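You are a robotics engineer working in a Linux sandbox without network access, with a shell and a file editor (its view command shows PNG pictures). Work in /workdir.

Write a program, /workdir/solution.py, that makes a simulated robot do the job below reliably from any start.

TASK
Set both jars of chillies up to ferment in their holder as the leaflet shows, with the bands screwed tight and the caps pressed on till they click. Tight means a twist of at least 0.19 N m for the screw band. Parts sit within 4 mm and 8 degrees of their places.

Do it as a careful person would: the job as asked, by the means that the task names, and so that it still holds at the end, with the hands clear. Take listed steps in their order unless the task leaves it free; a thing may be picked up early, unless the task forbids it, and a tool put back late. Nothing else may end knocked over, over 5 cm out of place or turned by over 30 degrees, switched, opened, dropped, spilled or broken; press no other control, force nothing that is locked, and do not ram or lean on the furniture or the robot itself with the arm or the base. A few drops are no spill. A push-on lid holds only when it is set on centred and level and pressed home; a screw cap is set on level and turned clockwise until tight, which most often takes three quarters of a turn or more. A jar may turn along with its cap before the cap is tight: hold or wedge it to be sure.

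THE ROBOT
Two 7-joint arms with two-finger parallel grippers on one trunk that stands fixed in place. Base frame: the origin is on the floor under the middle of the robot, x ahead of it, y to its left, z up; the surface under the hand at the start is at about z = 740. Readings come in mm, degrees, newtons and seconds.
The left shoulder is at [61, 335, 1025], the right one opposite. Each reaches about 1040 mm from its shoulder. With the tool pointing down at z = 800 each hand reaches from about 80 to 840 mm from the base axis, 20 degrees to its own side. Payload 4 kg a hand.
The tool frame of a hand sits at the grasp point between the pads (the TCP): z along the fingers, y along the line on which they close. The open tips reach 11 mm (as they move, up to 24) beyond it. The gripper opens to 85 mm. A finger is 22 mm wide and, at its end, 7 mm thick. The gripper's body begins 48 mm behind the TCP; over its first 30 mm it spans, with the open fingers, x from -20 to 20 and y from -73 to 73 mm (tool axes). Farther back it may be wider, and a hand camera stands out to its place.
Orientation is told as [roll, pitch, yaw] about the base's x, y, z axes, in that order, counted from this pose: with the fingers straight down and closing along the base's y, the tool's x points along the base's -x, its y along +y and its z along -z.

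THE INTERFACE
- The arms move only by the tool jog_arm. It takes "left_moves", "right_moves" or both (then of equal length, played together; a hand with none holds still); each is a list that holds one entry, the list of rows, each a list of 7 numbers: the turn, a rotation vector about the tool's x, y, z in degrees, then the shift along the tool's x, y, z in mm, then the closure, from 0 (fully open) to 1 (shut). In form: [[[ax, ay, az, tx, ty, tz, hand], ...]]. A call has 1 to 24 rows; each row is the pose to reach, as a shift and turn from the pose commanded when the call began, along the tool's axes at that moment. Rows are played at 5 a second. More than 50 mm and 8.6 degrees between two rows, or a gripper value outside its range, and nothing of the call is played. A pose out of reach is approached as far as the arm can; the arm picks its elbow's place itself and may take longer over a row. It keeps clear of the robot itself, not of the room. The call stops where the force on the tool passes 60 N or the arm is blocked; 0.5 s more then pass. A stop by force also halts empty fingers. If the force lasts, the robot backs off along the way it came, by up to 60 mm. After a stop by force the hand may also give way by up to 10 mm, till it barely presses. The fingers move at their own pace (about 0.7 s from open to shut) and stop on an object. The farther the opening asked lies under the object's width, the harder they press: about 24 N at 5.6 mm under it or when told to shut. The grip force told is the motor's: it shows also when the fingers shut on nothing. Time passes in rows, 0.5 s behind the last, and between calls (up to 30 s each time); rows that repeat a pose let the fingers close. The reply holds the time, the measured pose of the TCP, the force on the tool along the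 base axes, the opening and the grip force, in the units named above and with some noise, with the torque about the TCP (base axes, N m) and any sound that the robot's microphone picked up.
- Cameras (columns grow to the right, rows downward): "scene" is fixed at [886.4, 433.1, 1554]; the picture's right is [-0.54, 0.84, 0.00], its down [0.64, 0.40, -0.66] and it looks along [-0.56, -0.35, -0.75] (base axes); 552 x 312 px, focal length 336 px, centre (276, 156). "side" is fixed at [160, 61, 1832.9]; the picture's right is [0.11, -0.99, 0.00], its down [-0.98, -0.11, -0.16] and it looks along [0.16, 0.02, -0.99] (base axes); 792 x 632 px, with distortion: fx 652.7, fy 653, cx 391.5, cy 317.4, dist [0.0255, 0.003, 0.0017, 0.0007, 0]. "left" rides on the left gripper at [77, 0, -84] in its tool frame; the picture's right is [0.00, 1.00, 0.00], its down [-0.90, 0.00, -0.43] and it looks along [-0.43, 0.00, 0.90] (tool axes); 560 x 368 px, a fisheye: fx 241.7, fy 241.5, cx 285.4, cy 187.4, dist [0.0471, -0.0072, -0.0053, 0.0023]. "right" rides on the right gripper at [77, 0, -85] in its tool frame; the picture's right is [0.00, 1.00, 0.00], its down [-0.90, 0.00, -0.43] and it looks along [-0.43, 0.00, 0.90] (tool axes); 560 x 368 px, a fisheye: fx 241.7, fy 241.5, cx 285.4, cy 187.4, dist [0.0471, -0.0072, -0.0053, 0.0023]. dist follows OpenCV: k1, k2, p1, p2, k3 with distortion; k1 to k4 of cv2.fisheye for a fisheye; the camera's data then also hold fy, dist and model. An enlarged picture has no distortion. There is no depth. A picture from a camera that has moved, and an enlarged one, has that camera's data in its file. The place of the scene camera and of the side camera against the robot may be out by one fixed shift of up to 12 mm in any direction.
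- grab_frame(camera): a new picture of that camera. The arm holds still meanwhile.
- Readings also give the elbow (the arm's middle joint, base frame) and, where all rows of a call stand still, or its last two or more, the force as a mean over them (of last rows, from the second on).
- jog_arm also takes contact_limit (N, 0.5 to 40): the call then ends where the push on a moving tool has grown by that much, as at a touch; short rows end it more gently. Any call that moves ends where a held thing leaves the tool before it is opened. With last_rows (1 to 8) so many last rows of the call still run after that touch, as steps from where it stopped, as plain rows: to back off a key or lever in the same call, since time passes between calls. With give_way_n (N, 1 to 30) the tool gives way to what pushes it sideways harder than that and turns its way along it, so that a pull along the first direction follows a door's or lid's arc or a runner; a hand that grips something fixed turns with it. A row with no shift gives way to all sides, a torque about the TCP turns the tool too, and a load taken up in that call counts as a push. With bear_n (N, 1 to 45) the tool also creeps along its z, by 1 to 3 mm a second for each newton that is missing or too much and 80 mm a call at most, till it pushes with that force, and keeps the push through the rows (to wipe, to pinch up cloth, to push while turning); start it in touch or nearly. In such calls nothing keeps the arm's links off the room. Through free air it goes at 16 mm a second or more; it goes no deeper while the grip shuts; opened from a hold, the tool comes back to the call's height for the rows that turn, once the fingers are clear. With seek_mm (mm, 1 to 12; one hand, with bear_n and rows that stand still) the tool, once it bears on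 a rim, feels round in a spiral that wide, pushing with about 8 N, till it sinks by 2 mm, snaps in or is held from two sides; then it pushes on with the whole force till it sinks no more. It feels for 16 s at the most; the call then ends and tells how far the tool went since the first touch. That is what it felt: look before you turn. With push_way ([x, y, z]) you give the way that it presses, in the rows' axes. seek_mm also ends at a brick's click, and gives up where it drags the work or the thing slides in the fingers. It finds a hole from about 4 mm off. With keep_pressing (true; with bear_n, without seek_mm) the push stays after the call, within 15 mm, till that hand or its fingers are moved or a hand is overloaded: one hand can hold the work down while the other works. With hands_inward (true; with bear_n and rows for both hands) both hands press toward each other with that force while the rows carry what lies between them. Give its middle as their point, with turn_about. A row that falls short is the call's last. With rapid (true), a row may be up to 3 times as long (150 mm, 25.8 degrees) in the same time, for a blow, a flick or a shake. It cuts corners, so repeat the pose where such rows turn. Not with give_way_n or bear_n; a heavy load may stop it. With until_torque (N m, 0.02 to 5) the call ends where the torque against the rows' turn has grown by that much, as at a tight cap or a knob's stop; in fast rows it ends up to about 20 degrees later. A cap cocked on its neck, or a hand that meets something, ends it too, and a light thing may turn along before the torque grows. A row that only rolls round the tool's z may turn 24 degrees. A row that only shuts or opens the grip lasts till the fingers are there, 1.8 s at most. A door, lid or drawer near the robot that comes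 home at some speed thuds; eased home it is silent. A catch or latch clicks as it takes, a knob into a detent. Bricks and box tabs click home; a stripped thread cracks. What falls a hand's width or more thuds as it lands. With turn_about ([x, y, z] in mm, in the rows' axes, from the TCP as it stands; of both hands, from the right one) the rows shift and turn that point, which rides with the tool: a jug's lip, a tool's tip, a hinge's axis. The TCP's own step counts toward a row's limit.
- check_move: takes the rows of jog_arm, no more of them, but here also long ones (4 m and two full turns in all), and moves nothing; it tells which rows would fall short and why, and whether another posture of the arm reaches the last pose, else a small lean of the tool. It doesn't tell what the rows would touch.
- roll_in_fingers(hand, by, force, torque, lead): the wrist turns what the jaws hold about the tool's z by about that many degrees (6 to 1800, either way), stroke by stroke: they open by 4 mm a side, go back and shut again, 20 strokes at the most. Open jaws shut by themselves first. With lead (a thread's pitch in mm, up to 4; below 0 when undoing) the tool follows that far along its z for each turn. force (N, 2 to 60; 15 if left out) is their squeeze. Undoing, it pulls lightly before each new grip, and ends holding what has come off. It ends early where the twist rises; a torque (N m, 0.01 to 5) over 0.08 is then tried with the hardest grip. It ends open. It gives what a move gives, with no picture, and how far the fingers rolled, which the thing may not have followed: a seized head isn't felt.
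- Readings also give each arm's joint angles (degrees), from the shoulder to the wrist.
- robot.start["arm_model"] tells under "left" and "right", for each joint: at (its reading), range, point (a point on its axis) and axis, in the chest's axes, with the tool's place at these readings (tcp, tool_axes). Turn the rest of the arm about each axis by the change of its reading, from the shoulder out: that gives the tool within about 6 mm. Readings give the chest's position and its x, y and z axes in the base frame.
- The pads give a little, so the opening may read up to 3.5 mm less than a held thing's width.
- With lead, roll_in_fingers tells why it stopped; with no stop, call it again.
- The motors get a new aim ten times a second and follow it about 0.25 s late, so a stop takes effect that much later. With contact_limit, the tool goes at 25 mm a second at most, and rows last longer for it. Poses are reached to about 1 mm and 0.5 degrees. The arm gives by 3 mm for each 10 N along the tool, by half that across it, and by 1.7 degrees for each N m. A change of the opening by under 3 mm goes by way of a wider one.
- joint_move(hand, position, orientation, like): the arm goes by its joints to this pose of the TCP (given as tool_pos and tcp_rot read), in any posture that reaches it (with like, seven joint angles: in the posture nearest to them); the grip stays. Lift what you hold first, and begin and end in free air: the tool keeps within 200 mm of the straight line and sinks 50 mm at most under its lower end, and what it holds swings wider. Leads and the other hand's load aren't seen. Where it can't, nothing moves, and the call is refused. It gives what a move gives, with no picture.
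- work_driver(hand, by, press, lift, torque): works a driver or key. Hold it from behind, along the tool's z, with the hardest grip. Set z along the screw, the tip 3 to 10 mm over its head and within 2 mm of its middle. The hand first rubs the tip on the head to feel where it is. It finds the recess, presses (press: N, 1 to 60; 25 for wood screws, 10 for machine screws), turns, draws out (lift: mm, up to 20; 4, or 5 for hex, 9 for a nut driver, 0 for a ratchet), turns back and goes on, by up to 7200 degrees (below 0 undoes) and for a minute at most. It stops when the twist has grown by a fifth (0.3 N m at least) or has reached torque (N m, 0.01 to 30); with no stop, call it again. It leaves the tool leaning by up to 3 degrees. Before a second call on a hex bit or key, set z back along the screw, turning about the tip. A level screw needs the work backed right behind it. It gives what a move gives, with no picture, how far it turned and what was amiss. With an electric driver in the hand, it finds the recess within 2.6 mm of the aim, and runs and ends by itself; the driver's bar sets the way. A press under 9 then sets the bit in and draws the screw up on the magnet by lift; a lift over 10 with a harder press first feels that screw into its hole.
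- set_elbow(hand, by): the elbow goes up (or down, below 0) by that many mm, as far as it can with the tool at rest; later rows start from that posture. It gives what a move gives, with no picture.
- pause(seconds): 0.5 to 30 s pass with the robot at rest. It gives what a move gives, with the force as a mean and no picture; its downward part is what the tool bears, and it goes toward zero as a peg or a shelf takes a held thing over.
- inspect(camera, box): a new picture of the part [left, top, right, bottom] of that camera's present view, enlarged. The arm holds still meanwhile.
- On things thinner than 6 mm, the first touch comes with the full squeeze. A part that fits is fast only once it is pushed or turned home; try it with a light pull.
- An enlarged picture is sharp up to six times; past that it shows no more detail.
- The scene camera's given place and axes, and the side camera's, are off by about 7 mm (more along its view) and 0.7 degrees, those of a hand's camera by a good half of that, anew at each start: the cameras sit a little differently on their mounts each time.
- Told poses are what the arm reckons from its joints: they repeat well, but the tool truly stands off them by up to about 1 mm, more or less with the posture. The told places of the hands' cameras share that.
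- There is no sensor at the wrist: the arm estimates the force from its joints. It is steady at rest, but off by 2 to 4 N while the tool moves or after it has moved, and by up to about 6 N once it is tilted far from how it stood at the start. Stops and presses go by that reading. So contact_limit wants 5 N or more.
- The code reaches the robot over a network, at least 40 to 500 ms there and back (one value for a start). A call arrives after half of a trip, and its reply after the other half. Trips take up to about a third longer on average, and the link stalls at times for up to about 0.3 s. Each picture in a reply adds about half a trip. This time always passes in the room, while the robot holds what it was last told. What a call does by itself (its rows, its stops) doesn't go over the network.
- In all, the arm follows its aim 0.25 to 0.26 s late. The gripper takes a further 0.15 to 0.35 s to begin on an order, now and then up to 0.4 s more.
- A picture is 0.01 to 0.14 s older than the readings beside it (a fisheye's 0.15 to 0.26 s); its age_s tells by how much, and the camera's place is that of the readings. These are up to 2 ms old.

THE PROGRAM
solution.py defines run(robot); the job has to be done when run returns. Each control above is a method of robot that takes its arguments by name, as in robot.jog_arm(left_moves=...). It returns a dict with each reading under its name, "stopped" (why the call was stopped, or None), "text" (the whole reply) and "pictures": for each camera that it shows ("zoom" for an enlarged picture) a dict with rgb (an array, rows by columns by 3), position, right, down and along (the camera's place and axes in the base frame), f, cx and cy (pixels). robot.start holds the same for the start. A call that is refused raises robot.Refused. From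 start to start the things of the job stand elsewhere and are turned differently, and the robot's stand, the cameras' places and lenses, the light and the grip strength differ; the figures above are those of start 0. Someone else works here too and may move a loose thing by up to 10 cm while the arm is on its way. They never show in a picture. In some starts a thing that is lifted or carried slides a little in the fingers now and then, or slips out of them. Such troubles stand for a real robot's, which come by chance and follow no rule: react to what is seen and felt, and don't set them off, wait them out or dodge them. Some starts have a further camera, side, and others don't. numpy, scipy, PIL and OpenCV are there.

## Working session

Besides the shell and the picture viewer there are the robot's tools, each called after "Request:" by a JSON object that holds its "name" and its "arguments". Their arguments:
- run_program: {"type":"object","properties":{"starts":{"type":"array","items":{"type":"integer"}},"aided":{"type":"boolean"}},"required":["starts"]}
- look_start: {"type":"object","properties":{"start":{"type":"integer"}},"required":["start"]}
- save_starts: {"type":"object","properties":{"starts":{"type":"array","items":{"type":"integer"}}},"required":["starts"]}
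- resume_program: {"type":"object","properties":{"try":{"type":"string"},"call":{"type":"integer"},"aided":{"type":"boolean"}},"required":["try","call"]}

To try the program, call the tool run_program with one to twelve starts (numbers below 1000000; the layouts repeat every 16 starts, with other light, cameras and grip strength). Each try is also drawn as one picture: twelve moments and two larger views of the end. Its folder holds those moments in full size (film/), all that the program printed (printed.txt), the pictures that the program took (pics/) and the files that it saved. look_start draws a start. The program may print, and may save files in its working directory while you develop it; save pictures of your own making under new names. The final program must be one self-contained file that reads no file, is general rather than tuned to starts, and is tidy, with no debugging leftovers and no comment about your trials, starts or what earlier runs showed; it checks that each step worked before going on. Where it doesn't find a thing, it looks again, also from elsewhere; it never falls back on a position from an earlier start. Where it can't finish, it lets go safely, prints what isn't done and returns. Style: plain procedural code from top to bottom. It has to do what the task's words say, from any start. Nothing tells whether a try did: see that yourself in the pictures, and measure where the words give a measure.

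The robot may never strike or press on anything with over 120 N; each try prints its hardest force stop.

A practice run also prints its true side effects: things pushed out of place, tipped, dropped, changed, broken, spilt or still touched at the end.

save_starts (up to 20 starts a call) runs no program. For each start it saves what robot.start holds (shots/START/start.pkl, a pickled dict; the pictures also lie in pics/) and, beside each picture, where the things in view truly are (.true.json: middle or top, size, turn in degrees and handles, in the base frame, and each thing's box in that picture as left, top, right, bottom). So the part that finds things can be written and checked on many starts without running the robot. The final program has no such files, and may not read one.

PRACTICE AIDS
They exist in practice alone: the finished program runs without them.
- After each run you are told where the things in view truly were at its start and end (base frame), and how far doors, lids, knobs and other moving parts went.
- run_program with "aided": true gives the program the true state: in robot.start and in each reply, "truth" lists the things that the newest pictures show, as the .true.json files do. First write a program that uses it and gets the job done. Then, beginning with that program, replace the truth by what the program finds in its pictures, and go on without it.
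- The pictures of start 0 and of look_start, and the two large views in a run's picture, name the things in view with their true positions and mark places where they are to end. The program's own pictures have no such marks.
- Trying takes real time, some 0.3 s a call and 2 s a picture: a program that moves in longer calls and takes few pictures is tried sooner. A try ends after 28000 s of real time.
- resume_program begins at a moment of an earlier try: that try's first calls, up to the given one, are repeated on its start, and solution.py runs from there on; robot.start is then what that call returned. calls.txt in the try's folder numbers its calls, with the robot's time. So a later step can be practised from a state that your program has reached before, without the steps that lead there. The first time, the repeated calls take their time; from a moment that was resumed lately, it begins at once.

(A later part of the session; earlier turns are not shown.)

```bash
cd /workdir && sed -n 1,330p dev/d_task.py
```

```text
# ---------------------------------------------------------------- looking round

# Views of the board from either end: ahead of its middle, towards the hand's side, and the camera's side.
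SURVEYS = [[(0, 100, 1), (0, 300, 1)], [(-90, 330, -1), (90, 150, -1)], [(70, 380, 1), (-70, 30, -1)]]


def find_holder(arm):
    for x, y in ((450, 100), (500, -80), (450, 280), (330, 60)):
        move(arm, within_reach(arm, pose_of([x, y, 1100], -90)), hold=2)
        holder = spot_holder(snapshot(arm, np.array([x + 70, y - 40, HOLDER_Z]), 400))
        if holder is not None:
            return holder
    raise Mishap('the holder is not to be seen')


def calibrate(arm, world):
    """Takes the camera's mounting error and its white from views of the holder."""
    views = [(-90, 330, 20), (-90, 225, 20), (-180, 225, 20), (-270, 225, 20), (-270, 330, 20)]
    centre, pics = on_holder(world['holder'], [0, 0, 0]), {}
    for view in sorted(views, key=lambda v: -arm['sign'] * possible_yaw(arm, centre, v[0])):
        pose = view_pose(arm, centre, *view)
        move(arm, shifted(pose, max(arm['goal'][2] - pose[2], 0) * UP * (not pics)), pose, hold=2)
        pics[view] = snapshot(arm, centre, 125)
    mount, holder, quality = fit_holder(list(pics.values()), world['holder'], 24, mount_free=True)
    if quality < .4:
        raise Mishap("the holder's edges do not show")
    patch = on_holder(holder, circle(15, 0, 20)[0])[None]
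    white = np.mean([np.median(sample(pic['image'], project(remounted(pic, mount), patch))[0], 0)
                     for pic in pics.values()], 0)
    arm.update(mount=mount, white=200 * white / white[1])
    world['holder'] = holder


def read_labels(arm, world):
    """The two stacks to be built, each with its side of the holder and its jar."""
    front = on_holder(world['holder'], [-HOLDER_HALF[0], 0, -15])
    for distance, slant in ((290, 28), (330, 38), (270, 20)):
        travel(arm, world, view_pose(arm, front, 0, distance, slant))
        votes = red_side(snapshot(arm, front, 110), world['holder'])
        if abs(votes) > .1:
            side = np.sign(votes)
            return [dict(side=side, jar='red jar', parts=[]), dict(side=-side, jar='green jar', parts=[])]
    raise Mishap("the holder's labels cannot be read")


def still_loose(world):
    """How many parts of each kind are not yet in place."""
    placed = [part['kind'] for stack in world['stacks'] for part in stack['parts']]
    counts = {'red jar': 1, 'green jar': 1, **dict.fromkeys(ON_EACH_JAR, 2)}
    return {kind: n - placed.count(kind) for kind, n in counts.items() if n > placed.count(kind)}


def of_kind(parts, kind):
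    return [part for part in parts if part['kind'] == kind]


def update_loose(world, pics, grid, known):
    """Adds what the pictures show to the known parts, and lists the best of them as the loose ones."""
    wanted = still_loose(world)
    parts = strongest(known + [part for pic in pics for kind in wanted for part in detect(pic, world, kind, grid)])
    if sum(tilt(cup) < 45 for cup in of_kind(parts, 'cup')) < wanted.get('cup', 0):
        parts = strongest(parts + [part for pic in pics for part in detect(pic, world, 'cup', grid, lying=True)])
    world['loose'] = parts


def survey_pictures(arm, world, views):
    pics = []
    for ahead, aside, camera_side in sorted(views, key=lambda view: view[1]):
        point = on_holder(world['holder'], [ahead - 50, arm['sign'] * aside, -25])
        pose = view_pose(arm, point, -90 * arm['sign'] * camera_side, 420, 13)
        move(arm, within_reach(arm, shifted(arm['goal'], max(1000 - arm['goal'][2], 0) * UP)), pose, hold=2)
        pics.append(snapshot(arm, point, 400))
    return pics


def complete(world, kinds):
    return all(len(of_kind(world['loose'], kind)) >= still_loose(world)[kind] for kind in kinds)


def survey(arms, world, rounds, kinds):
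    """Looks over the whole board, from one set of viewpoints after another, till these kinds are all found."""
    for views in rounds:
        for arm in sorted(arms, key=lambda arm: arm['parked']):
            if complete(world, kinds):
                return
            make_way(arms, arm)
            update_loose(world, survey_pictures(arm, world, views), table_grid(world), world['loose'])


def table_grid(world):
    return plan_grid(world['holder'], (360, 560), 2)


def get_bearings(arms):
    """Calibrates both cameras, and finds the holder, the board, the leaflet and the parts."""
    make_way(arms, arms[0])
    world = dict(holder=find_holder(arms[0]), fixtures=np.empty((0, 4)), loose=[], stacks=[])
    pics = []
    for arm in arms:
        make_way(arms, arm)
        calibrate(arm, world)
        world['stacks'] = world['stacks'] or read_labels(arm, world)
        pics += survey_pictures(arm, world, SURVEYS[0])
    grid = table_grid(world)
    world.update(board=find_board(pics, grid), leaflet=find_leaflet(pics, grid, world['holder']))
    update_loose(world, pics, grid, [])
    survey(arms, world, SURVEYS[1:], still_loose(world))
    world['fixtures'] = find_fixtures(pics, grid, world)
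    return world


# ---------------------------------------------------------------- taking a part

def grasp_options(arm, part):
    """Poses (cost, pose) that put the pads on either side of the part, whatever stands in the way."""
    (width, level), slope = SHAPES[part['kind']]['grip'], tilt(part)
    if slope > 60:
        level, sinks, pitches = height(part['kind']) - 10, (8, 5, 3), (40, 50, 60, 75, 90)
    else:
        sinks, pitches = (0, -3), (0, slope / 2, slope) if slope > 5 else (0,)
    for spin in bearing(part['axis']) * (slope > 5) + np.arange(0, 360, 90 if slope > 60 else 15):
        for pitch in {sign * p for p in pitches for sign in (-1, 1)}:
            frame = turn(lean_to(part['axis'])) @ turn(spin * UP) @ DOWN @ turn([0, pitch, 0])
            for rank, sink in enumerate(sinks):
                pos = part['pos'] + level * part['axis'] - (fingertip(width) - sink) * frame[:, 2]
                pose = pose_from(pos, frame, easy_yaw(arm, pos))
                lean, twist = np.linalg.norm(pose[4:]), abs(pose[3] - easy_yaw(arm, pos))
                if lean < 52 and twist < YAW_RANGE:
                    yield .6 * rank + .04 * abs(pitch) + .01 * lean + .002 * abs(pose[3] - arm['goal'][3]), pose


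def backed_off(pose, part, gap):
    """The grasp drawn back along the fingers till their tips are this far from the part."""
    along = frame_of(pose)[:, 2]
    depth = ((surface(part) - pose[:3]) @ along).min()
    return shifted(pose, (depth - gap - fingertip(SHAPES[part['kind']]['grip'][0])) * along)


def hover_pose(arm, pose, part):
    hover = backed_off(pose, part, 45)
    return within_reach(arm, shifted(hover, max(858 - hover[2], 0) * UP))


def plan_grasp(arm, world, part):
    """The best grasp that is clear and in reach, and the opening for it; None if there is none."""
    width, cloud = SHAPES[part['kind']]['grip'][0], obstacles(world, but=part)
    floor = plan_grid(middle(part), (100, 100), 4).reshape(-1, 3)
    floor[:, 2] = ground(world['board'] + [0, 0, 2], floor)
    cloud = np.vstack([cloud[np.hypot(*(cloud[:, :2] - part['pos'][:2]).T) < 260], with_margin(floor, 1.5)])
    options = []
    for cost, pose in grasp_options(arm, part):
        if np.linalg.norm(wrist_offset(arm, backed_off(pose, part, 10))) < WRIST_REACH + 10:
            for extra, penalty in ((18, 0), (8, 1)):
                share = min(room(cloud, pose, width + extra, width), 1)
                if share > .1:
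                    options.append((cost + penalty + 6 * (1 - share), pose, width + extra))
    refused = []
    for _, pose, opening in sorted(options, key=lambda option: option[0]):
        if len(refused) < 14 and all(np.abs(pose - other)[3:].max() > 4 for other in refused):
            if reachable(arm, route(arm, world, hover_pose(arm, pose, part)) + [pose]):
                return pose, opening
            refused.append(pose)
    return None


def grounded(world, part):
    """A part that stands flat on the ground, with its height and axis made exact."""
    if tilt(part) < 4 and abs(hover_gap(world['board'], part)) < 4:
        part = dict(part, axis=UP)
        return dict(part, pos=part['pos'] - hover_gap(world['board'], part) * UP)
    return part


def look_closely(arm, world, part):
    """Notes what stands around a part now, and returns a picture of the part and its pose in it."""
    kind, centre = part['kind'], middle(part)
    known = [dict(p, score=p['score'] / 2) if np.abs(middle(p) - centre)[:2].max() < 110 else p for p in world['loose']]
    update_loose(world, [snapshot(arm, centre, 400)], plan_grid(centre, (140, 140), 2), known)
    pic = snapshot(arm, centre, 26 + height(kind) / 2 + radius(kind) / 2)
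    found = detect(pic, world, kind, plan_grid(centre, (45, 45), 1.5), lying=kind == 'cup' and tilt(part) > 45)
    if hover_gap(world['board'], part) > 8:
        found = [fit([pic], part, 4)]
    world['loose'] = [p for p in world['loose'] if p['kind'] != kind or not overlap(p, part)]
    seen = max(found, key=lambda p: p['score'], default=None)
    if not seen or seen['score'] < GOOD_SCORE:
        raise Mishap(f'the {kind} is not where it was')
    seen = fit([pic], seen, 1.3, (30, 3, 10))
    world['loose'] = strongest([dict(seen, score=1)] + world['loose'])
    return pic, seen


def flipped(part):
    return dict(part, pos=top(part), axis=-part['axis'])


def closed_end(arm, world, bell):
    """The way a lying bell's closed end points: its open end shows dark."""
    brightness = []
    for guess in (bell, flipped(bell)):
        travel(arm, world, view_pose(arm, guess['pos'], bearing(guess['axis']), 220, 27))
        pic = snapshot(arm, middle(guess), 45)
        guess = fit([pic], slide(pic, guess, 6), 3, (30, 3, 5))
        end, side = (circle(2.5, 0, 12)[0] @ turn(lean_to(guess['axis'])).T + centre
                     for centre in (guess['pos'] + 3 * UP, middle(guess) + 8 * UP))
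        values = sample(pic['image'][..., 0], project(pic, np.array([end, side]))).mean(1)
        brightness.append(values[0] / max(values[1], .01))
    return bell['axis'] * (1 if brightness[0] < brightness[1] else -1)


def approach(arm, world, part):
    """Hovers over a part till it is measured from where it will be taken; returns the picture, part and grasp."""
    pic, way = None, None
    for _ in range(4):
        if part['kind'] == 'bell' and tilt(part) > 60:
            way = closed_end(arm, world, part) if way is None else way
            part = part if part['axis'] @ way > 0 else flipped(part)
        grasp = plan_grasp(arm, world, grounded(world, part))
        if grasp is None:
            break
        hover, arm['opening'] = hover_pose(arm, grasp[0], part), min(grasp[1], 85)
        if pic and np.abs(hover - arm['goal']).max() < 12:
            return pic, part, grasp[0]
        travel(arm, world, hover)
        pic, part = look_closely(arm, world, part)
    raise Mishap(f"no clear grasp of the {part['kind']} was found")


def take(arm, world, part):
    kind = part['kind']
    first_pic, part, grasp = approach(arm, world, part)
    planned = grounded(world, part)
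    move(arm, backed_off(grasp, part, 12), step=25, hold=2)
    pic = snapshot(arm, middle(part), 20 + height(kind) / 2 + radius(kind) / 2)
    part = grounded(world, fit([first_pic, pic], part, 2, (30, 3, 10)))
    if rate(pic, fit([pic], part, 1.3)) < GOOD_SCORE / 2:
        raise Mishap(f'the {kind} is not where it was')
    level = SHAPES[kind]['grip'][1]
    grasp = shifted(grasp, part['pos'] - planned['pos'] + level * (part['axis'] - planned['axis']))
    move(arm, backed_off(grasp, part, 8), grasp, step=5, contact_limit=8)
    if np.linalg.norm((arm['pose'] - grasp)[:3]) > 3:
        raise Mishap(f'the fingers met something beside the {kind}')
    opening = arm['opening']
    set_fingers(arm, 0)
    if abs(arm['width'] + .7 - SHAPES[kind]['grip'][0]) > 3.5:
        set_fingers(arm, opening)
        raise Mishap(f'the fingers did not close on the {kind}')
    held = in_hand(arm, part)
    arm['held'] = dict(held, pos=held['pos'] - [0, (held['pos'] + level * held['axis'])[1], 0])
    world['loose'] = [p for p in world['loose'] if not overlap(p, part)]
    move(arm, shifted(arm['goal'], 30 * UP), step=15)


# ---------------------------------------------------------------- putting it in place

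def pocket(world, stack):
    return on_holder(world['holder'], [0, stack['side'] * POCKET_OFFSET, POCKET_FLOOR_Z - HOLDER_Z])


def stack_top(stack):
    return max([HOLDER_Z] + [top(part)[2] for part in stack['parts']])


def measure_held(arm):
    """Looks at how the part lies in the fingers, where it may have slid or tipped."""
    part, frame = carried(arm), frame_of(arm['pose'])
    pic = snapshot(arm, middle(part), 20 + height(part['kind']) / 2 + radius(part['kind']) / 2)
    pads = part['pos'] + SHAPES[part['kind']]['grip'][1] * part['axis']
    best = fit([pic], part, 2, (10, 10, 10))
    for slid, tipped in [(s, t) for t in (0, -8, 8, -16, 16) for s in (0, 4, 8)] * int(best['score'] < .75):
        tip = turn(tipped * frame[:, 1])
        guess = dict(part, pos=pads + tip @ (part['pos'] - pads) - slid * UP, axis=tip @ part['axis'])
        guess = fit([pic], slide(pic, guess, 4.5), 3, (10, 10, 10))
        best = guess if guess['score'] > best['score'] + .05 else best
    if best['score'] > GOOD_SCORE:
        arm['held'] = in_hand(arm, best)


def sight_target(arm, world, stack):
    """The middle (x, y) of what is to take the held part, seen past that part."""
    below = {'band': 'lid', 'cup': 'lid', 'bell': 'cup', 'cap': 'cup'}.get(arm['held']['kind'])
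    if below:
        part = of_kind(stack['parts'], below)[0]
        part = dict(part, kind='grommet') if below == 'lid' else part
        pic = snapshot(arm, top(part), 40)
        hide(pic, surface(carried(arm)))
        seen = fit([pic], part, 3, (30, .5, 1))
        if seen['score'] > GOOD_SCORE:
            return top(seen)[:2]
        if below == 'cup':
            return top(part)[:2]
    pic = snapshot(arm, on_holder(world['holder'], [0, stack['side'] * 30, 0]), 130)
    for part in [carried(arm)] + [part for s in world['stacks'] for part in s['parts']]:
        hide(pic, surface(part))
    _, holder, quality = fit_holder([pic], world['holder'], 10)
    if quality < .2:
        raise Mishap('the holder is not where it was')
    world['holder'] = holder
    return pocket(world, stack)[:2]


def upright_pose(arm, foot, yaw):
    """The hand's pose that stands the held part upright with its foot here."""
    pose = pose_of([0, 0, 0], yaw)
    pose[4:] = -lean_to(carried(arm, pose)['axis'])
    return shifted(pose, foot - carried(arm, pose)['pos'])


def placing_yaw(arm, world, foot):
    """A yaw at which the hand, leaning as the held part needs, is clear and in reach."""
    if np.linalg.norm(upright_pose(arm, foot, 0)[4:]) < 10:
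        return arm['goal'][3]
    cloud, easy = obstacles(world), easy_yaw(arm, foot)
    poses = [upright_pose(arm, foot + 8 * UP, yaw) for yaw in easy + np.arange(-180, 181, 20)]
    poses = [pose for pose in poses if room(cloud, pose, arm['width'] + 14, arm['width']) > 1]
    for pose in sorted(poses, key=lambda p: abs(np.linalg.norm(wrist_offset(arm, p)) - 520) + .5 * abs(p[3] - easy)):
        if reachable(arm, route(arm, world, pose) + [shifted(pose, -25 * UP)]):
            return pose[3]
    raise Mishap(f"the {arm['held']['kind']} cannot be turned upright")


def release_height(arm, stack, yaw):
    """How low the held part's foot is to go: to its seat, or till the fingers near the mouth it drops into."""
    kind = arm['held']['kind']
    seat = POCKET_FLOOR_Z + SHAPES[kind]['seat']
    if kind not in ('weight', 'bell'):
        return seat
    pose = upright_pose(arm, np.zeros(3), yaw)
    lowest = min((pose[:3] + frame_of(pose) @ [x, 0, fingertip(arm['width'])])[2] for x in (-11, 11))
    return max(seat, stack_top(stack) + (-3 if kind == 'weight' else 3) - lowest)
```

```bash
cd /workdir && sed -n 330,700p dev/d_task.py; cat dev/z_debug.py; cat dev/build.sh
```

```text
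    return max(seat, stack_top(stack) + (-3 if kind == 'weight' else 3) - lowest)


def lower(arm, level):
    """Lowers the held part till its foot is at this level or it touches; returns how far it stayed above."""
    for limit in (6, 7):
        above = carried(arm)['pos'][2] - level
        reply = move(arm, shifted(arm['goal'], -above * UP), step=3, contact_limit=limit)
        if not reply['stopped'] or carried(arm)['pos'][2] - level < 5:
            break
    return carried(arm)['pos'][2] - level


def press(arm, force, hold=3, **options):
    """Presses straight down; returns whether something clicked."""
    way = (-UP @ frame_of(arm['goal'])).tolist()
    return 'heard' in move(arm, hold=hold, bear_n=force, push_way=way, **options)['text']


def let_go(arm):
    kind, arm['held'] = arm['held']['kind'], None
    set_fingers(arm, SHAPES[kind]['grip'][0] + (6 if kind == 'weight' else 14))
    move(arm, shifted(arm['goal'], 35 * UP), step=12)


def put(arm, world, stack):
    """Puts the held part onto the stack and lets go; returns where it should be now."""
    kind, centre = arm['held']['kind'], pocket(world, stack)
    for nudge in ((0, 0), (0, 0), (1.5, 0), (-1.5, 0), (0, 1.5), (0, -1.5)):
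        view = pose_of([centre[0] - 38, centre[1], 0], -180)
        lowest = min(surface(carried(arm, view))[:, 2].min(), -fingertip(arm['width']))
        travel(arm, world, within_reach(arm, shifted(view, (stack_top(stack) + 38 - lowest) * UP)))
        measure_held(arm)
        foot = np.r_[sight_target(arm, world, stack) + nudge, stack_top(stack)]
        yaw = placing_yaw(arm, world, foot)
        if np.linalg.norm(upright_pose(arm, foot, yaw)[4:]) > 10:
            travel(arm, world, upright_pose(arm, foot + 30 * UP, yaw))
        move(arm, upright_pose(arm, foot + 25 * UP, yaw), upright_pose(arm, foot + 5 * UP, yaw), step=15)
        level, overshoot = release_height(arm, stack, yaw), 0 if kind in ('weight', 'bell') else 3
        above = lower(arm, level - overshoot) - overshoot
        if kind == 'cap':
            stack['clicked'] = press(arm, 10) or press(arm, 19)
        if above < 2.5 or kind == 'cap':
            let_go(arm)
            return dict(kind=kind, pos=np.r_[foot[:2], POCKET_FLOOR_Z + SHAPES[kind]['seat']], axis=UP)
        move(arm, shifted(arm['goal'], 25 * UP), step=12)
    raise Mishap(f'the {kind} does not go into its place')


def set_down(arm, world, near):
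    """Stands the held part on the free spot of the board that is nearest to a place."""
    grid = plan_grid(world['holder'], (200, 360), 10).reshape(-1, 3) + BOARD_Z * UP
    grid = grid[(grid[:, :2] @ world['board'][:, :2].T - world['board'][:, 2]).max(1) < -35]
    crowding = np.maximum(85 - cKDTree(obstacles(world)[:, :2]).query(grid[:, :2])[0], 0)
    stretch = np.maximum(np.hypot(*(grid - arm['shoulder'])[:, :2].T) - 630, 0)
    foot = grid[np.argmin(np.hypot(*(grid - near)[:, :2].T) + 20 * (crowding + stretch))]
    yaw = placing_yaw(arm, world, foot + 10 * UP)
    travel(arm, world, upright_pose(arm, foot + 25 * UP, yaw))
    measure_held(arm)
    move(arm, upright_pose(arm, foot + 10 * UP, yaw), step=10)
    lower(arm, BOARD_Z - 3)
    world['loose'].insert(0, dict(carried(arm), score=1))
    let_go(arm)


def look_at_placed(arm, world, part):
    """The best fit of a part that was just put in place; if it does not show, it is sought from other sides."""
    best = dict(part, score=0)
    for yaw, slant in ((arm['goal'][3], 22), (-100, 28), (-260, 28)):
        distance = 185 if part['kind'] == 'weight' else 165
        travel(arm, world, view_pose(arm, top(part), yaw, distance, slant))
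        pic = snapshot(arm, middle(part), 22 + height(part['kind']) / 2 + radius(part['kind']) / 2)
        guesses = [fit([pic], part, 3, (30, 3, 4))]
        if guesses[0]['score'] < .6:
            guesses += [fit([pic], slide(pic, dict(part, pos=part['pos'] + z * UP), 9), 4) for z in (0, 5, 10)]
        best = max([best] + guesses, key=lambda p: p['score'])
        if best['score'] > GOOD_SCORE:
            break
    return best


def sits_right(part, meant):
    shift = part['pos'] - meant['pos']
    return np.hypot(*shift[:2]) < 4 and abs(shift[2]) < 3.5 and tilt(part) < 7


# ---------------------------------------------------------------- bands and caps

BAND_SCREWED_DOWN = 89.0


def screw_down(arm, world, band):
    """Turns the band by its side, pressing lightly so that the jar stays, till it sinks no further."""
    width, level = SHAPES['band']['grip']
    foot, easy = band['pos'].copy(), easy_yaw(arm, band['pos'])
    arm['opening'] = width + 16
    for stroke in range(7):
        grasp = pose_of(foot + (level + fingertip(width)) * UP, easy + 130)
        move(arm, shifted(np.r_[grasp[:3], arm['goal'][3:]], 22 * UP), shifted(grasp, 22 * UP), step=20)
        move(arm, grasp, step=8, hold=1)
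        set_fingers(arm, 0)
        if abs(arm['width'] - width) > 4:
            set_fingers(arm, width + 16)
            raise Mishap('the fingers did not close on the band')
        before = arm['pose'][2]
        move(arm, arm['goal'] - pose_of([0, 0, 0], 250), swing=11, bear_n=8)
        sunk = before - arm['pose'][2]
        set_fingers(arm, width + 16)
        foot[2] = max(foot[2] - sunk, POCKET_FLOOR_Z + BAND_SCREWED_DOWN)
        if stroke >= 2 and sunk < 1.8:
            break
    move(arm, shifted(arm['goal'], 35 * UP), step=12)
    return dict(band, pos=np.r_[foot[:2], POCKET_FLOOR_Z + BAND_SCREWED_DOWN])


def touch_top(arm, part, opening, yaw):
    """Sets the fingertips onto the top of a part."""
    arm['opening'] = opening
    pose = pose_of(top(part) + fingertip(opening) * UP, yaw)
    move(arm, shifted(np.r_[pose[:3], arm['goal'][3:]], 30 * UP), shifted(pose, 30 * UP), hold=2)
    move(arm, shifted(pose, 10 * UP), step=10)
    move(arm, shifted(pose, -4 * UP), step=3, contact_limit=6)


def lift_off(arm):
    press(arm, 3, hold=2)
    move(arm, shifted(arm['goal'], 35 * UP), step=10)


def tighten(arm, band):
    """Turns the band by its top, pressing so hard that the jar is wedged on the pocket's floor; True once tight."""
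    for force in (30, 34, 38):
        touch_top(arm, band, 36, easy_yaw(arm, band['pos']) + 40)
        resting = np.array(move(arm, hold=2, bear_n=force)[arm['side'] + '_wrist_torque'])
        reply = move(arm, arm['goal'] - pose_of([0, 0, 0], 60), swing=5, bear_n=force, until_torque=.4)
        twist = reply[arm['side'] + '_wrist_torque'][2] - resting[2]
        lift_off(arm)
        if 'torque' in (reply['stopped'] or '') or twist > .28:
            return True
    return False


def press_home(arm, cap):
    touch_top(arm, cap, 10, arm['goal'][3])
    clicked = press(arm, 20) or press(arm, 32)
    lift_off(arm)
    return clicked


# ---------------------------------------------------------------- the job

def span(arm, point):
    return np.hypot(*(point - arm['shoulder'])[:2])


def ranked_arms(arms, part, place):
    """The arms that reach the part, first the one that has least to stretch to it and to its place."""
    able = [arm for arm in arms if span(arm, part['pos']) < 700] or arms
    return sorted(able, key=lambda arm: max(span(arm, part['pos']), span(arm, place), 520) + 20 * arm['parked'])


def fetch_and_put(arm, world, stack, part):
    """One try at bringing a loose part onto the stack."""
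    kind, place = part['kind'], pocket(world, stack)
    take(arm, world, part)
    if span(arm, place) > 680:
        set_down(arm, world, place)
        raise Mishap(f'the {kind} is handed over by way of the board')
    meant = put(arm, world, stack)
    seen = look_at_placed(arm, world, meant)
    if kind == 'cap' and not stack['clicked'] and seen['score'] > GOOD_SCORE and tilt(seen) < 10:
        stack['clicked'] = press_home(arm, seen)
        seen = look_at_placed(arm, world, meant)
    if seen['score'] < GOOD_SCORE:
        raise Mishap(f'the {kind} does not show in its place')
    if not sits_right(seen, meant):
        world['loose'].insert(0, dict(seen, score=1))
        raise Mishap(f'the {kind} sits askew')
    stack['parts'].append(dict(meant, pos=np.r_[seen['pos'][:2], meant['pos'][2]]))


def recover(arm, world):
    """Gets the hand free after a mishap; what it holds is stood on the board."""
    try:
        move(arm, within_reach(arm, shifted(arm['goal'], 40 * UP)), step=15)
        if arm['held']:
            set_down(arm, world, arm['pose'][:3])
    except (Mishap, arm['robot'].Refused) as trouble:
        print(f'While getting clear: {trouble}')


def add_part(arms, world, stack, kind):
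    """Brings the next part onto a stack, trying again after a mishap; returns the arm that did it, or None."""
    failures = 0
    for attempt in range(8):
        arm = min(arms, key=lambda arm: arm['parked'])
        try:
            survey(arms, world, SURVEYS, [kind])
            parts = of_kind(world['loose'], kind)[:still_loose(world)[kind]]
            if not parts:
                return None
            part = max(parts, key=lambda p: stack['side'] * p['pos'][1] + 1000 * (p['pos'][2] > HOLDER_Z))
            able = ranked_arms(arms, part, pocket(world, stack))
            arm = able[failures // 2 % len(able)]
            make_way(arms, arm)
            fetch_and_put(arm, world, stack, part)
            return arm
        except (Mishap, arm['robot'].Refused) as trouble:
            print(f"{stack['jar']}: {trouble}")
            failures += 1
            recover(arm, world)
    return None


def close_band(arm, world, stack):
    """Screws the stack's band down and tight; True if it is."""
    for _ in range(3):
        try:
            meant = screw_down(arm, world, stack['parts'][-1])
            seen = look_at_placed(arm, world, meant)
            stack['parts'][-1] = dict(seen, axis=UP) if seen['score'] > GOOD_SCORE else meant
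            if sits_right(seen, meant) and tighten(arm, dict(meant, pos=np.r_[seen['pos'][:2], meant['pos'][2]])):
                return True
        except (Mishap, arm['robot'].Refused) as trouble:
            print(f"{stack['jar']}: {trouble}")
            recover(arm, world)
    return False


def assemble(arms, world):
    """Works through the leaflet's steps, each for both jars; returns what is left undone."""
    undone, stacks = [], sorted(world['stacks'], key=lambda stack: stack['side'])
    for step in ['jar'] + ON_EACH_JAR:
        for stack in list(stacks):
            arm = add_part(arms, world, stack, stack['jar'] if step == 'jar' else step)
            if arm is None:
                undone.append(f"{stack['jar']}: the {step} and all after it are not in place")
                stacks = [other for other in stacks if other is not stack]
            elif step == 'band' and not close_band(arm, world, stack):
                undone.append(f"{stack['jar']}: the band may not be tight")
            elif step == 'cap' and not stack['clicked']:
                undone.append(f"{stack['jar']}: the cap was not heard to click")
        stacks.reverse()
    return undone


def run(robot):
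    arms = [new_arm(robot, 'left'), new_arm(robot, 'right')]
    try:
        undone = assemble(arms, get_bearings(arms))
    except (Mishap, robot.Refused) as trouble:
        undone = [f'the jars are not set up: {trouble}']
    for arm in arms:
        park(arm)
    print('Not done: ' + '; '.join(undone) if undone else 'Both jars are set up.')


# ======== development wrappers
import pickle as _pk, time as _tm, json as _js, builtins as _bi, traceback as _tb
np.set_printoptions(precision=1, suppress=True, linewidth=220)
_D = dict(calls=0, t=0, truth=[], npic=0, world=None, arms=None)
def _log(*a):
    with open('log.txt', 'a') as f: f.write('%4d %6.1f ' % (_D['calls'], _D['t']) + ' '.join(map(str, a)) + '\n')
def print(*a):
    _log('PRINT', *a); _bi.print('[%d]' % _D['calls'], *a)
class _Rob:
    def __init__(s, r): s.r = r; s.start = r.start; s.Refused = r.Refused
    def __getattr__(s, n):
        def f(**k):
            _D['calls'] += 1
            try: r = getattr(s.r, n)(**k)
            except s.r.Refused as e: _log('REFUSED', n, e); raise
            _D['t'] = r.get('time', _D['t']) or _D['t']; _D['last'] = r
            if r.get('truth'): T = r['truth']; _D['truth'] = T['things'] if isinstance(T, dict) else T
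            if n == 'inspect': _D['npic'] += 1
            if n == 'check_move' and 'every row is in reach' not in r['text']: _log('  CHECK', r['text'][:330].replace('\n', ' | '))
            return r
        return f
def _kind(n): return n[:-11] + ' jar' if n.endswith('jar') else n.split()[-1]
def _desc(p):
    s = '%s %s tilt %.1f score %.2f' % (p['kind'], p['pos'], tilt(p), p.get('score', -1))
    T = [t for t in _D['truth'] if _kind(t['name']) == p['kind']]
    if T:
        t = min(T, key=lambda t: np.linalg.norm(middle(p) - t['centre'])); s += ' | err %s tilt %s yaw %s' % (middle(p) - t['centre'], t.get('tilt'), t.get('yaw'))
    return s
def _wrap(name, after=None, before=None):
    f = globals()[name]
    def g(*a, **k):
        if before: before(*a, **k)
        t0 = _tm.process_time(); r = f(*a, **k)
        if after: after(r, _tm.process_time() - t0, *a, **k)
        return r
    globals()[name] = g
def _mv(r, dt, arm, *w, **k):
    s = arm['side']; h = [l for l in r['text'].split('\n') if 'heard' in l or 'seek' in l or 'short' in l]
    _log('   mv', s[0], arm['pose'][:6], 'e', (arm['pose'] - w[-1])[:3] if w else '', 'F', r[s + '_contact_force'], 'Tz', r[s + '_wrist_torque'][2], 'w', arm['width'],
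         {a: b for a, b in k.items() if a not in ('step', 'hold', 'swing', 'push_way')} or '', (r['stopped'] or '')[:70], h or '')
_wrap('move', _mv)
def _snap(r, dt, arm, *a):
    r['n'] = _D['npic']
    with open('snaps.pkl', 'ab') as f: _pk.dump(dict(n=_D['npic'], call=_D['calls'], arm={k: v for k, v in arm.items() if k not in ('robot', 'camera')}, args=a, truth=_D['truth'], by=_tb.extract_stack()[-3].name,
                                                     world=_D['world'] and {k: v for k, v in _D['world'].items() if k != 'fixtures'}), f)
_wrap('snapshot', _snap)
_wrap('fit_holder', lambda r, dt, *a, **k: _log('  holder', np.round(r[0], 2).tolist(), np.round(r[1], 2).tolist(), 'q %.2f cpu %.1f' % (r[2], dt)))
_wrap('red_side', lambda r, dt, *a: _log('  labels %.2f' % r))
def _ul(r, dt, world, pics, grid, known):
    _D['world'] = world; _log('  loose', len(world['loose']), 'of', sum(still_loose(world).values()), 'cpu %.1f' % dt)
    if grid.shape[0] > 300:
        for p in world['loose']: _log('     ', _desc(p))
        _log('     leaflet', world['leaflet'])
_wrap('update_loose', _ul)
_wrap('plan_grasp', lambda r, dt, arm, world, part: _log('  grasp', r and (r[0], r[1]), 'cpu %.1f' % dt))
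_wrap('look_closely', lambda r, dt, *a: _log('  CLOSE', _desc(r[1]), 'cpu %.1f' % dt))
_wrap('closed_end', lambda r, dt, *a: _log('  closed end', r))
_wrap('measure_held', lambda r, dt, arm: _log('  HELD', _desc(carried(arm)), 'tool', arm['held']['pos'], np.degrees(arm['held']['axis'][:2])), lambda arm: _log('  prior', arm['held']['pos'], np.degrees(arm['held']['axis'][:2])))
_wrap('sight_target', lambda r, dt, arm, world, stack: _log('  TARGET', r, 'pocket', pocket(world, stack)[:2]))
_wrap('lower', lambda r, dt, arm, level: _log('  LOWER above %.1f' % r, 'foot', carried(arm)['pos'] - [0, 0, 762]))
_wrap('look_at_placed', lambda r, dt, arm, world, part: _log('  PLACED', _desc(r), 'shift', r['pos'] - part['pos']))
def _yaws(arm, band):
    if _D['truth']:
        _real_snapshot(arm, middle(band), 70); _log('  YAWS', [(_kind(t['name']), t['yaw']) for t in _D['truth'] if np.hypot(*(t['centre'] - band['pos'])[:2]) < 10 and _kind(t['name']) in ('band', 'red jar', 'green jar')])
_real_snapshot = snapshot
_wrap('tighten', lambda r, dt, arm, band: (_log('  TIGHT', r), _yaws(arm, band)), _yaws)
def _save(arms, world, stack, kind):
    _log('=====', stack['jar'], kind)
    _pk.dump(([{k: v for k, v in a.items() if k != 'robot'} for a in arms], world), open('state_%d.pkl' % _D['calls'], 'wb'))
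_wrap('add_part', None, _save)
_run = run
def run(robot):
    robot = _Rob(robot)
    try:
        if _RESUME:
            arms, world = _pk.load(open(_RESUME[0], 'rb')); _D['world'] = world
            for a in arms: a['robot'] = robot
            for side, kind in _RESUME[1]:
                stack = [s for s in world['stacks'] if s['jar'][0] == side][0]
                arm = add_part(arms, world, stack, kind)
                if kind == 'band': close_band(arm, world, stack)
        else: _run(robot)
    except Exception: print(_tb.format_exc())
_RESUME = None
#!/bin/bash
cd /workdir; cat dev/a_head.py dev/b_vis.py dev/c_arm.py dev/d_task.py > /tmp/final.py
if [ "$1" = final ]; then cp /tmp/final.py solution.py; else cat /tmp/final.py dev/z_debug.py > solution.py; [ -n "$1" ] && echo "$1" >> solution.py; fi
python3 -c "import ast;ast.parse(open('solution.py').read())"; python3 -m pyflakes /tmp/final.py 2>/dev/null; wc -l /tmp/final.py
```

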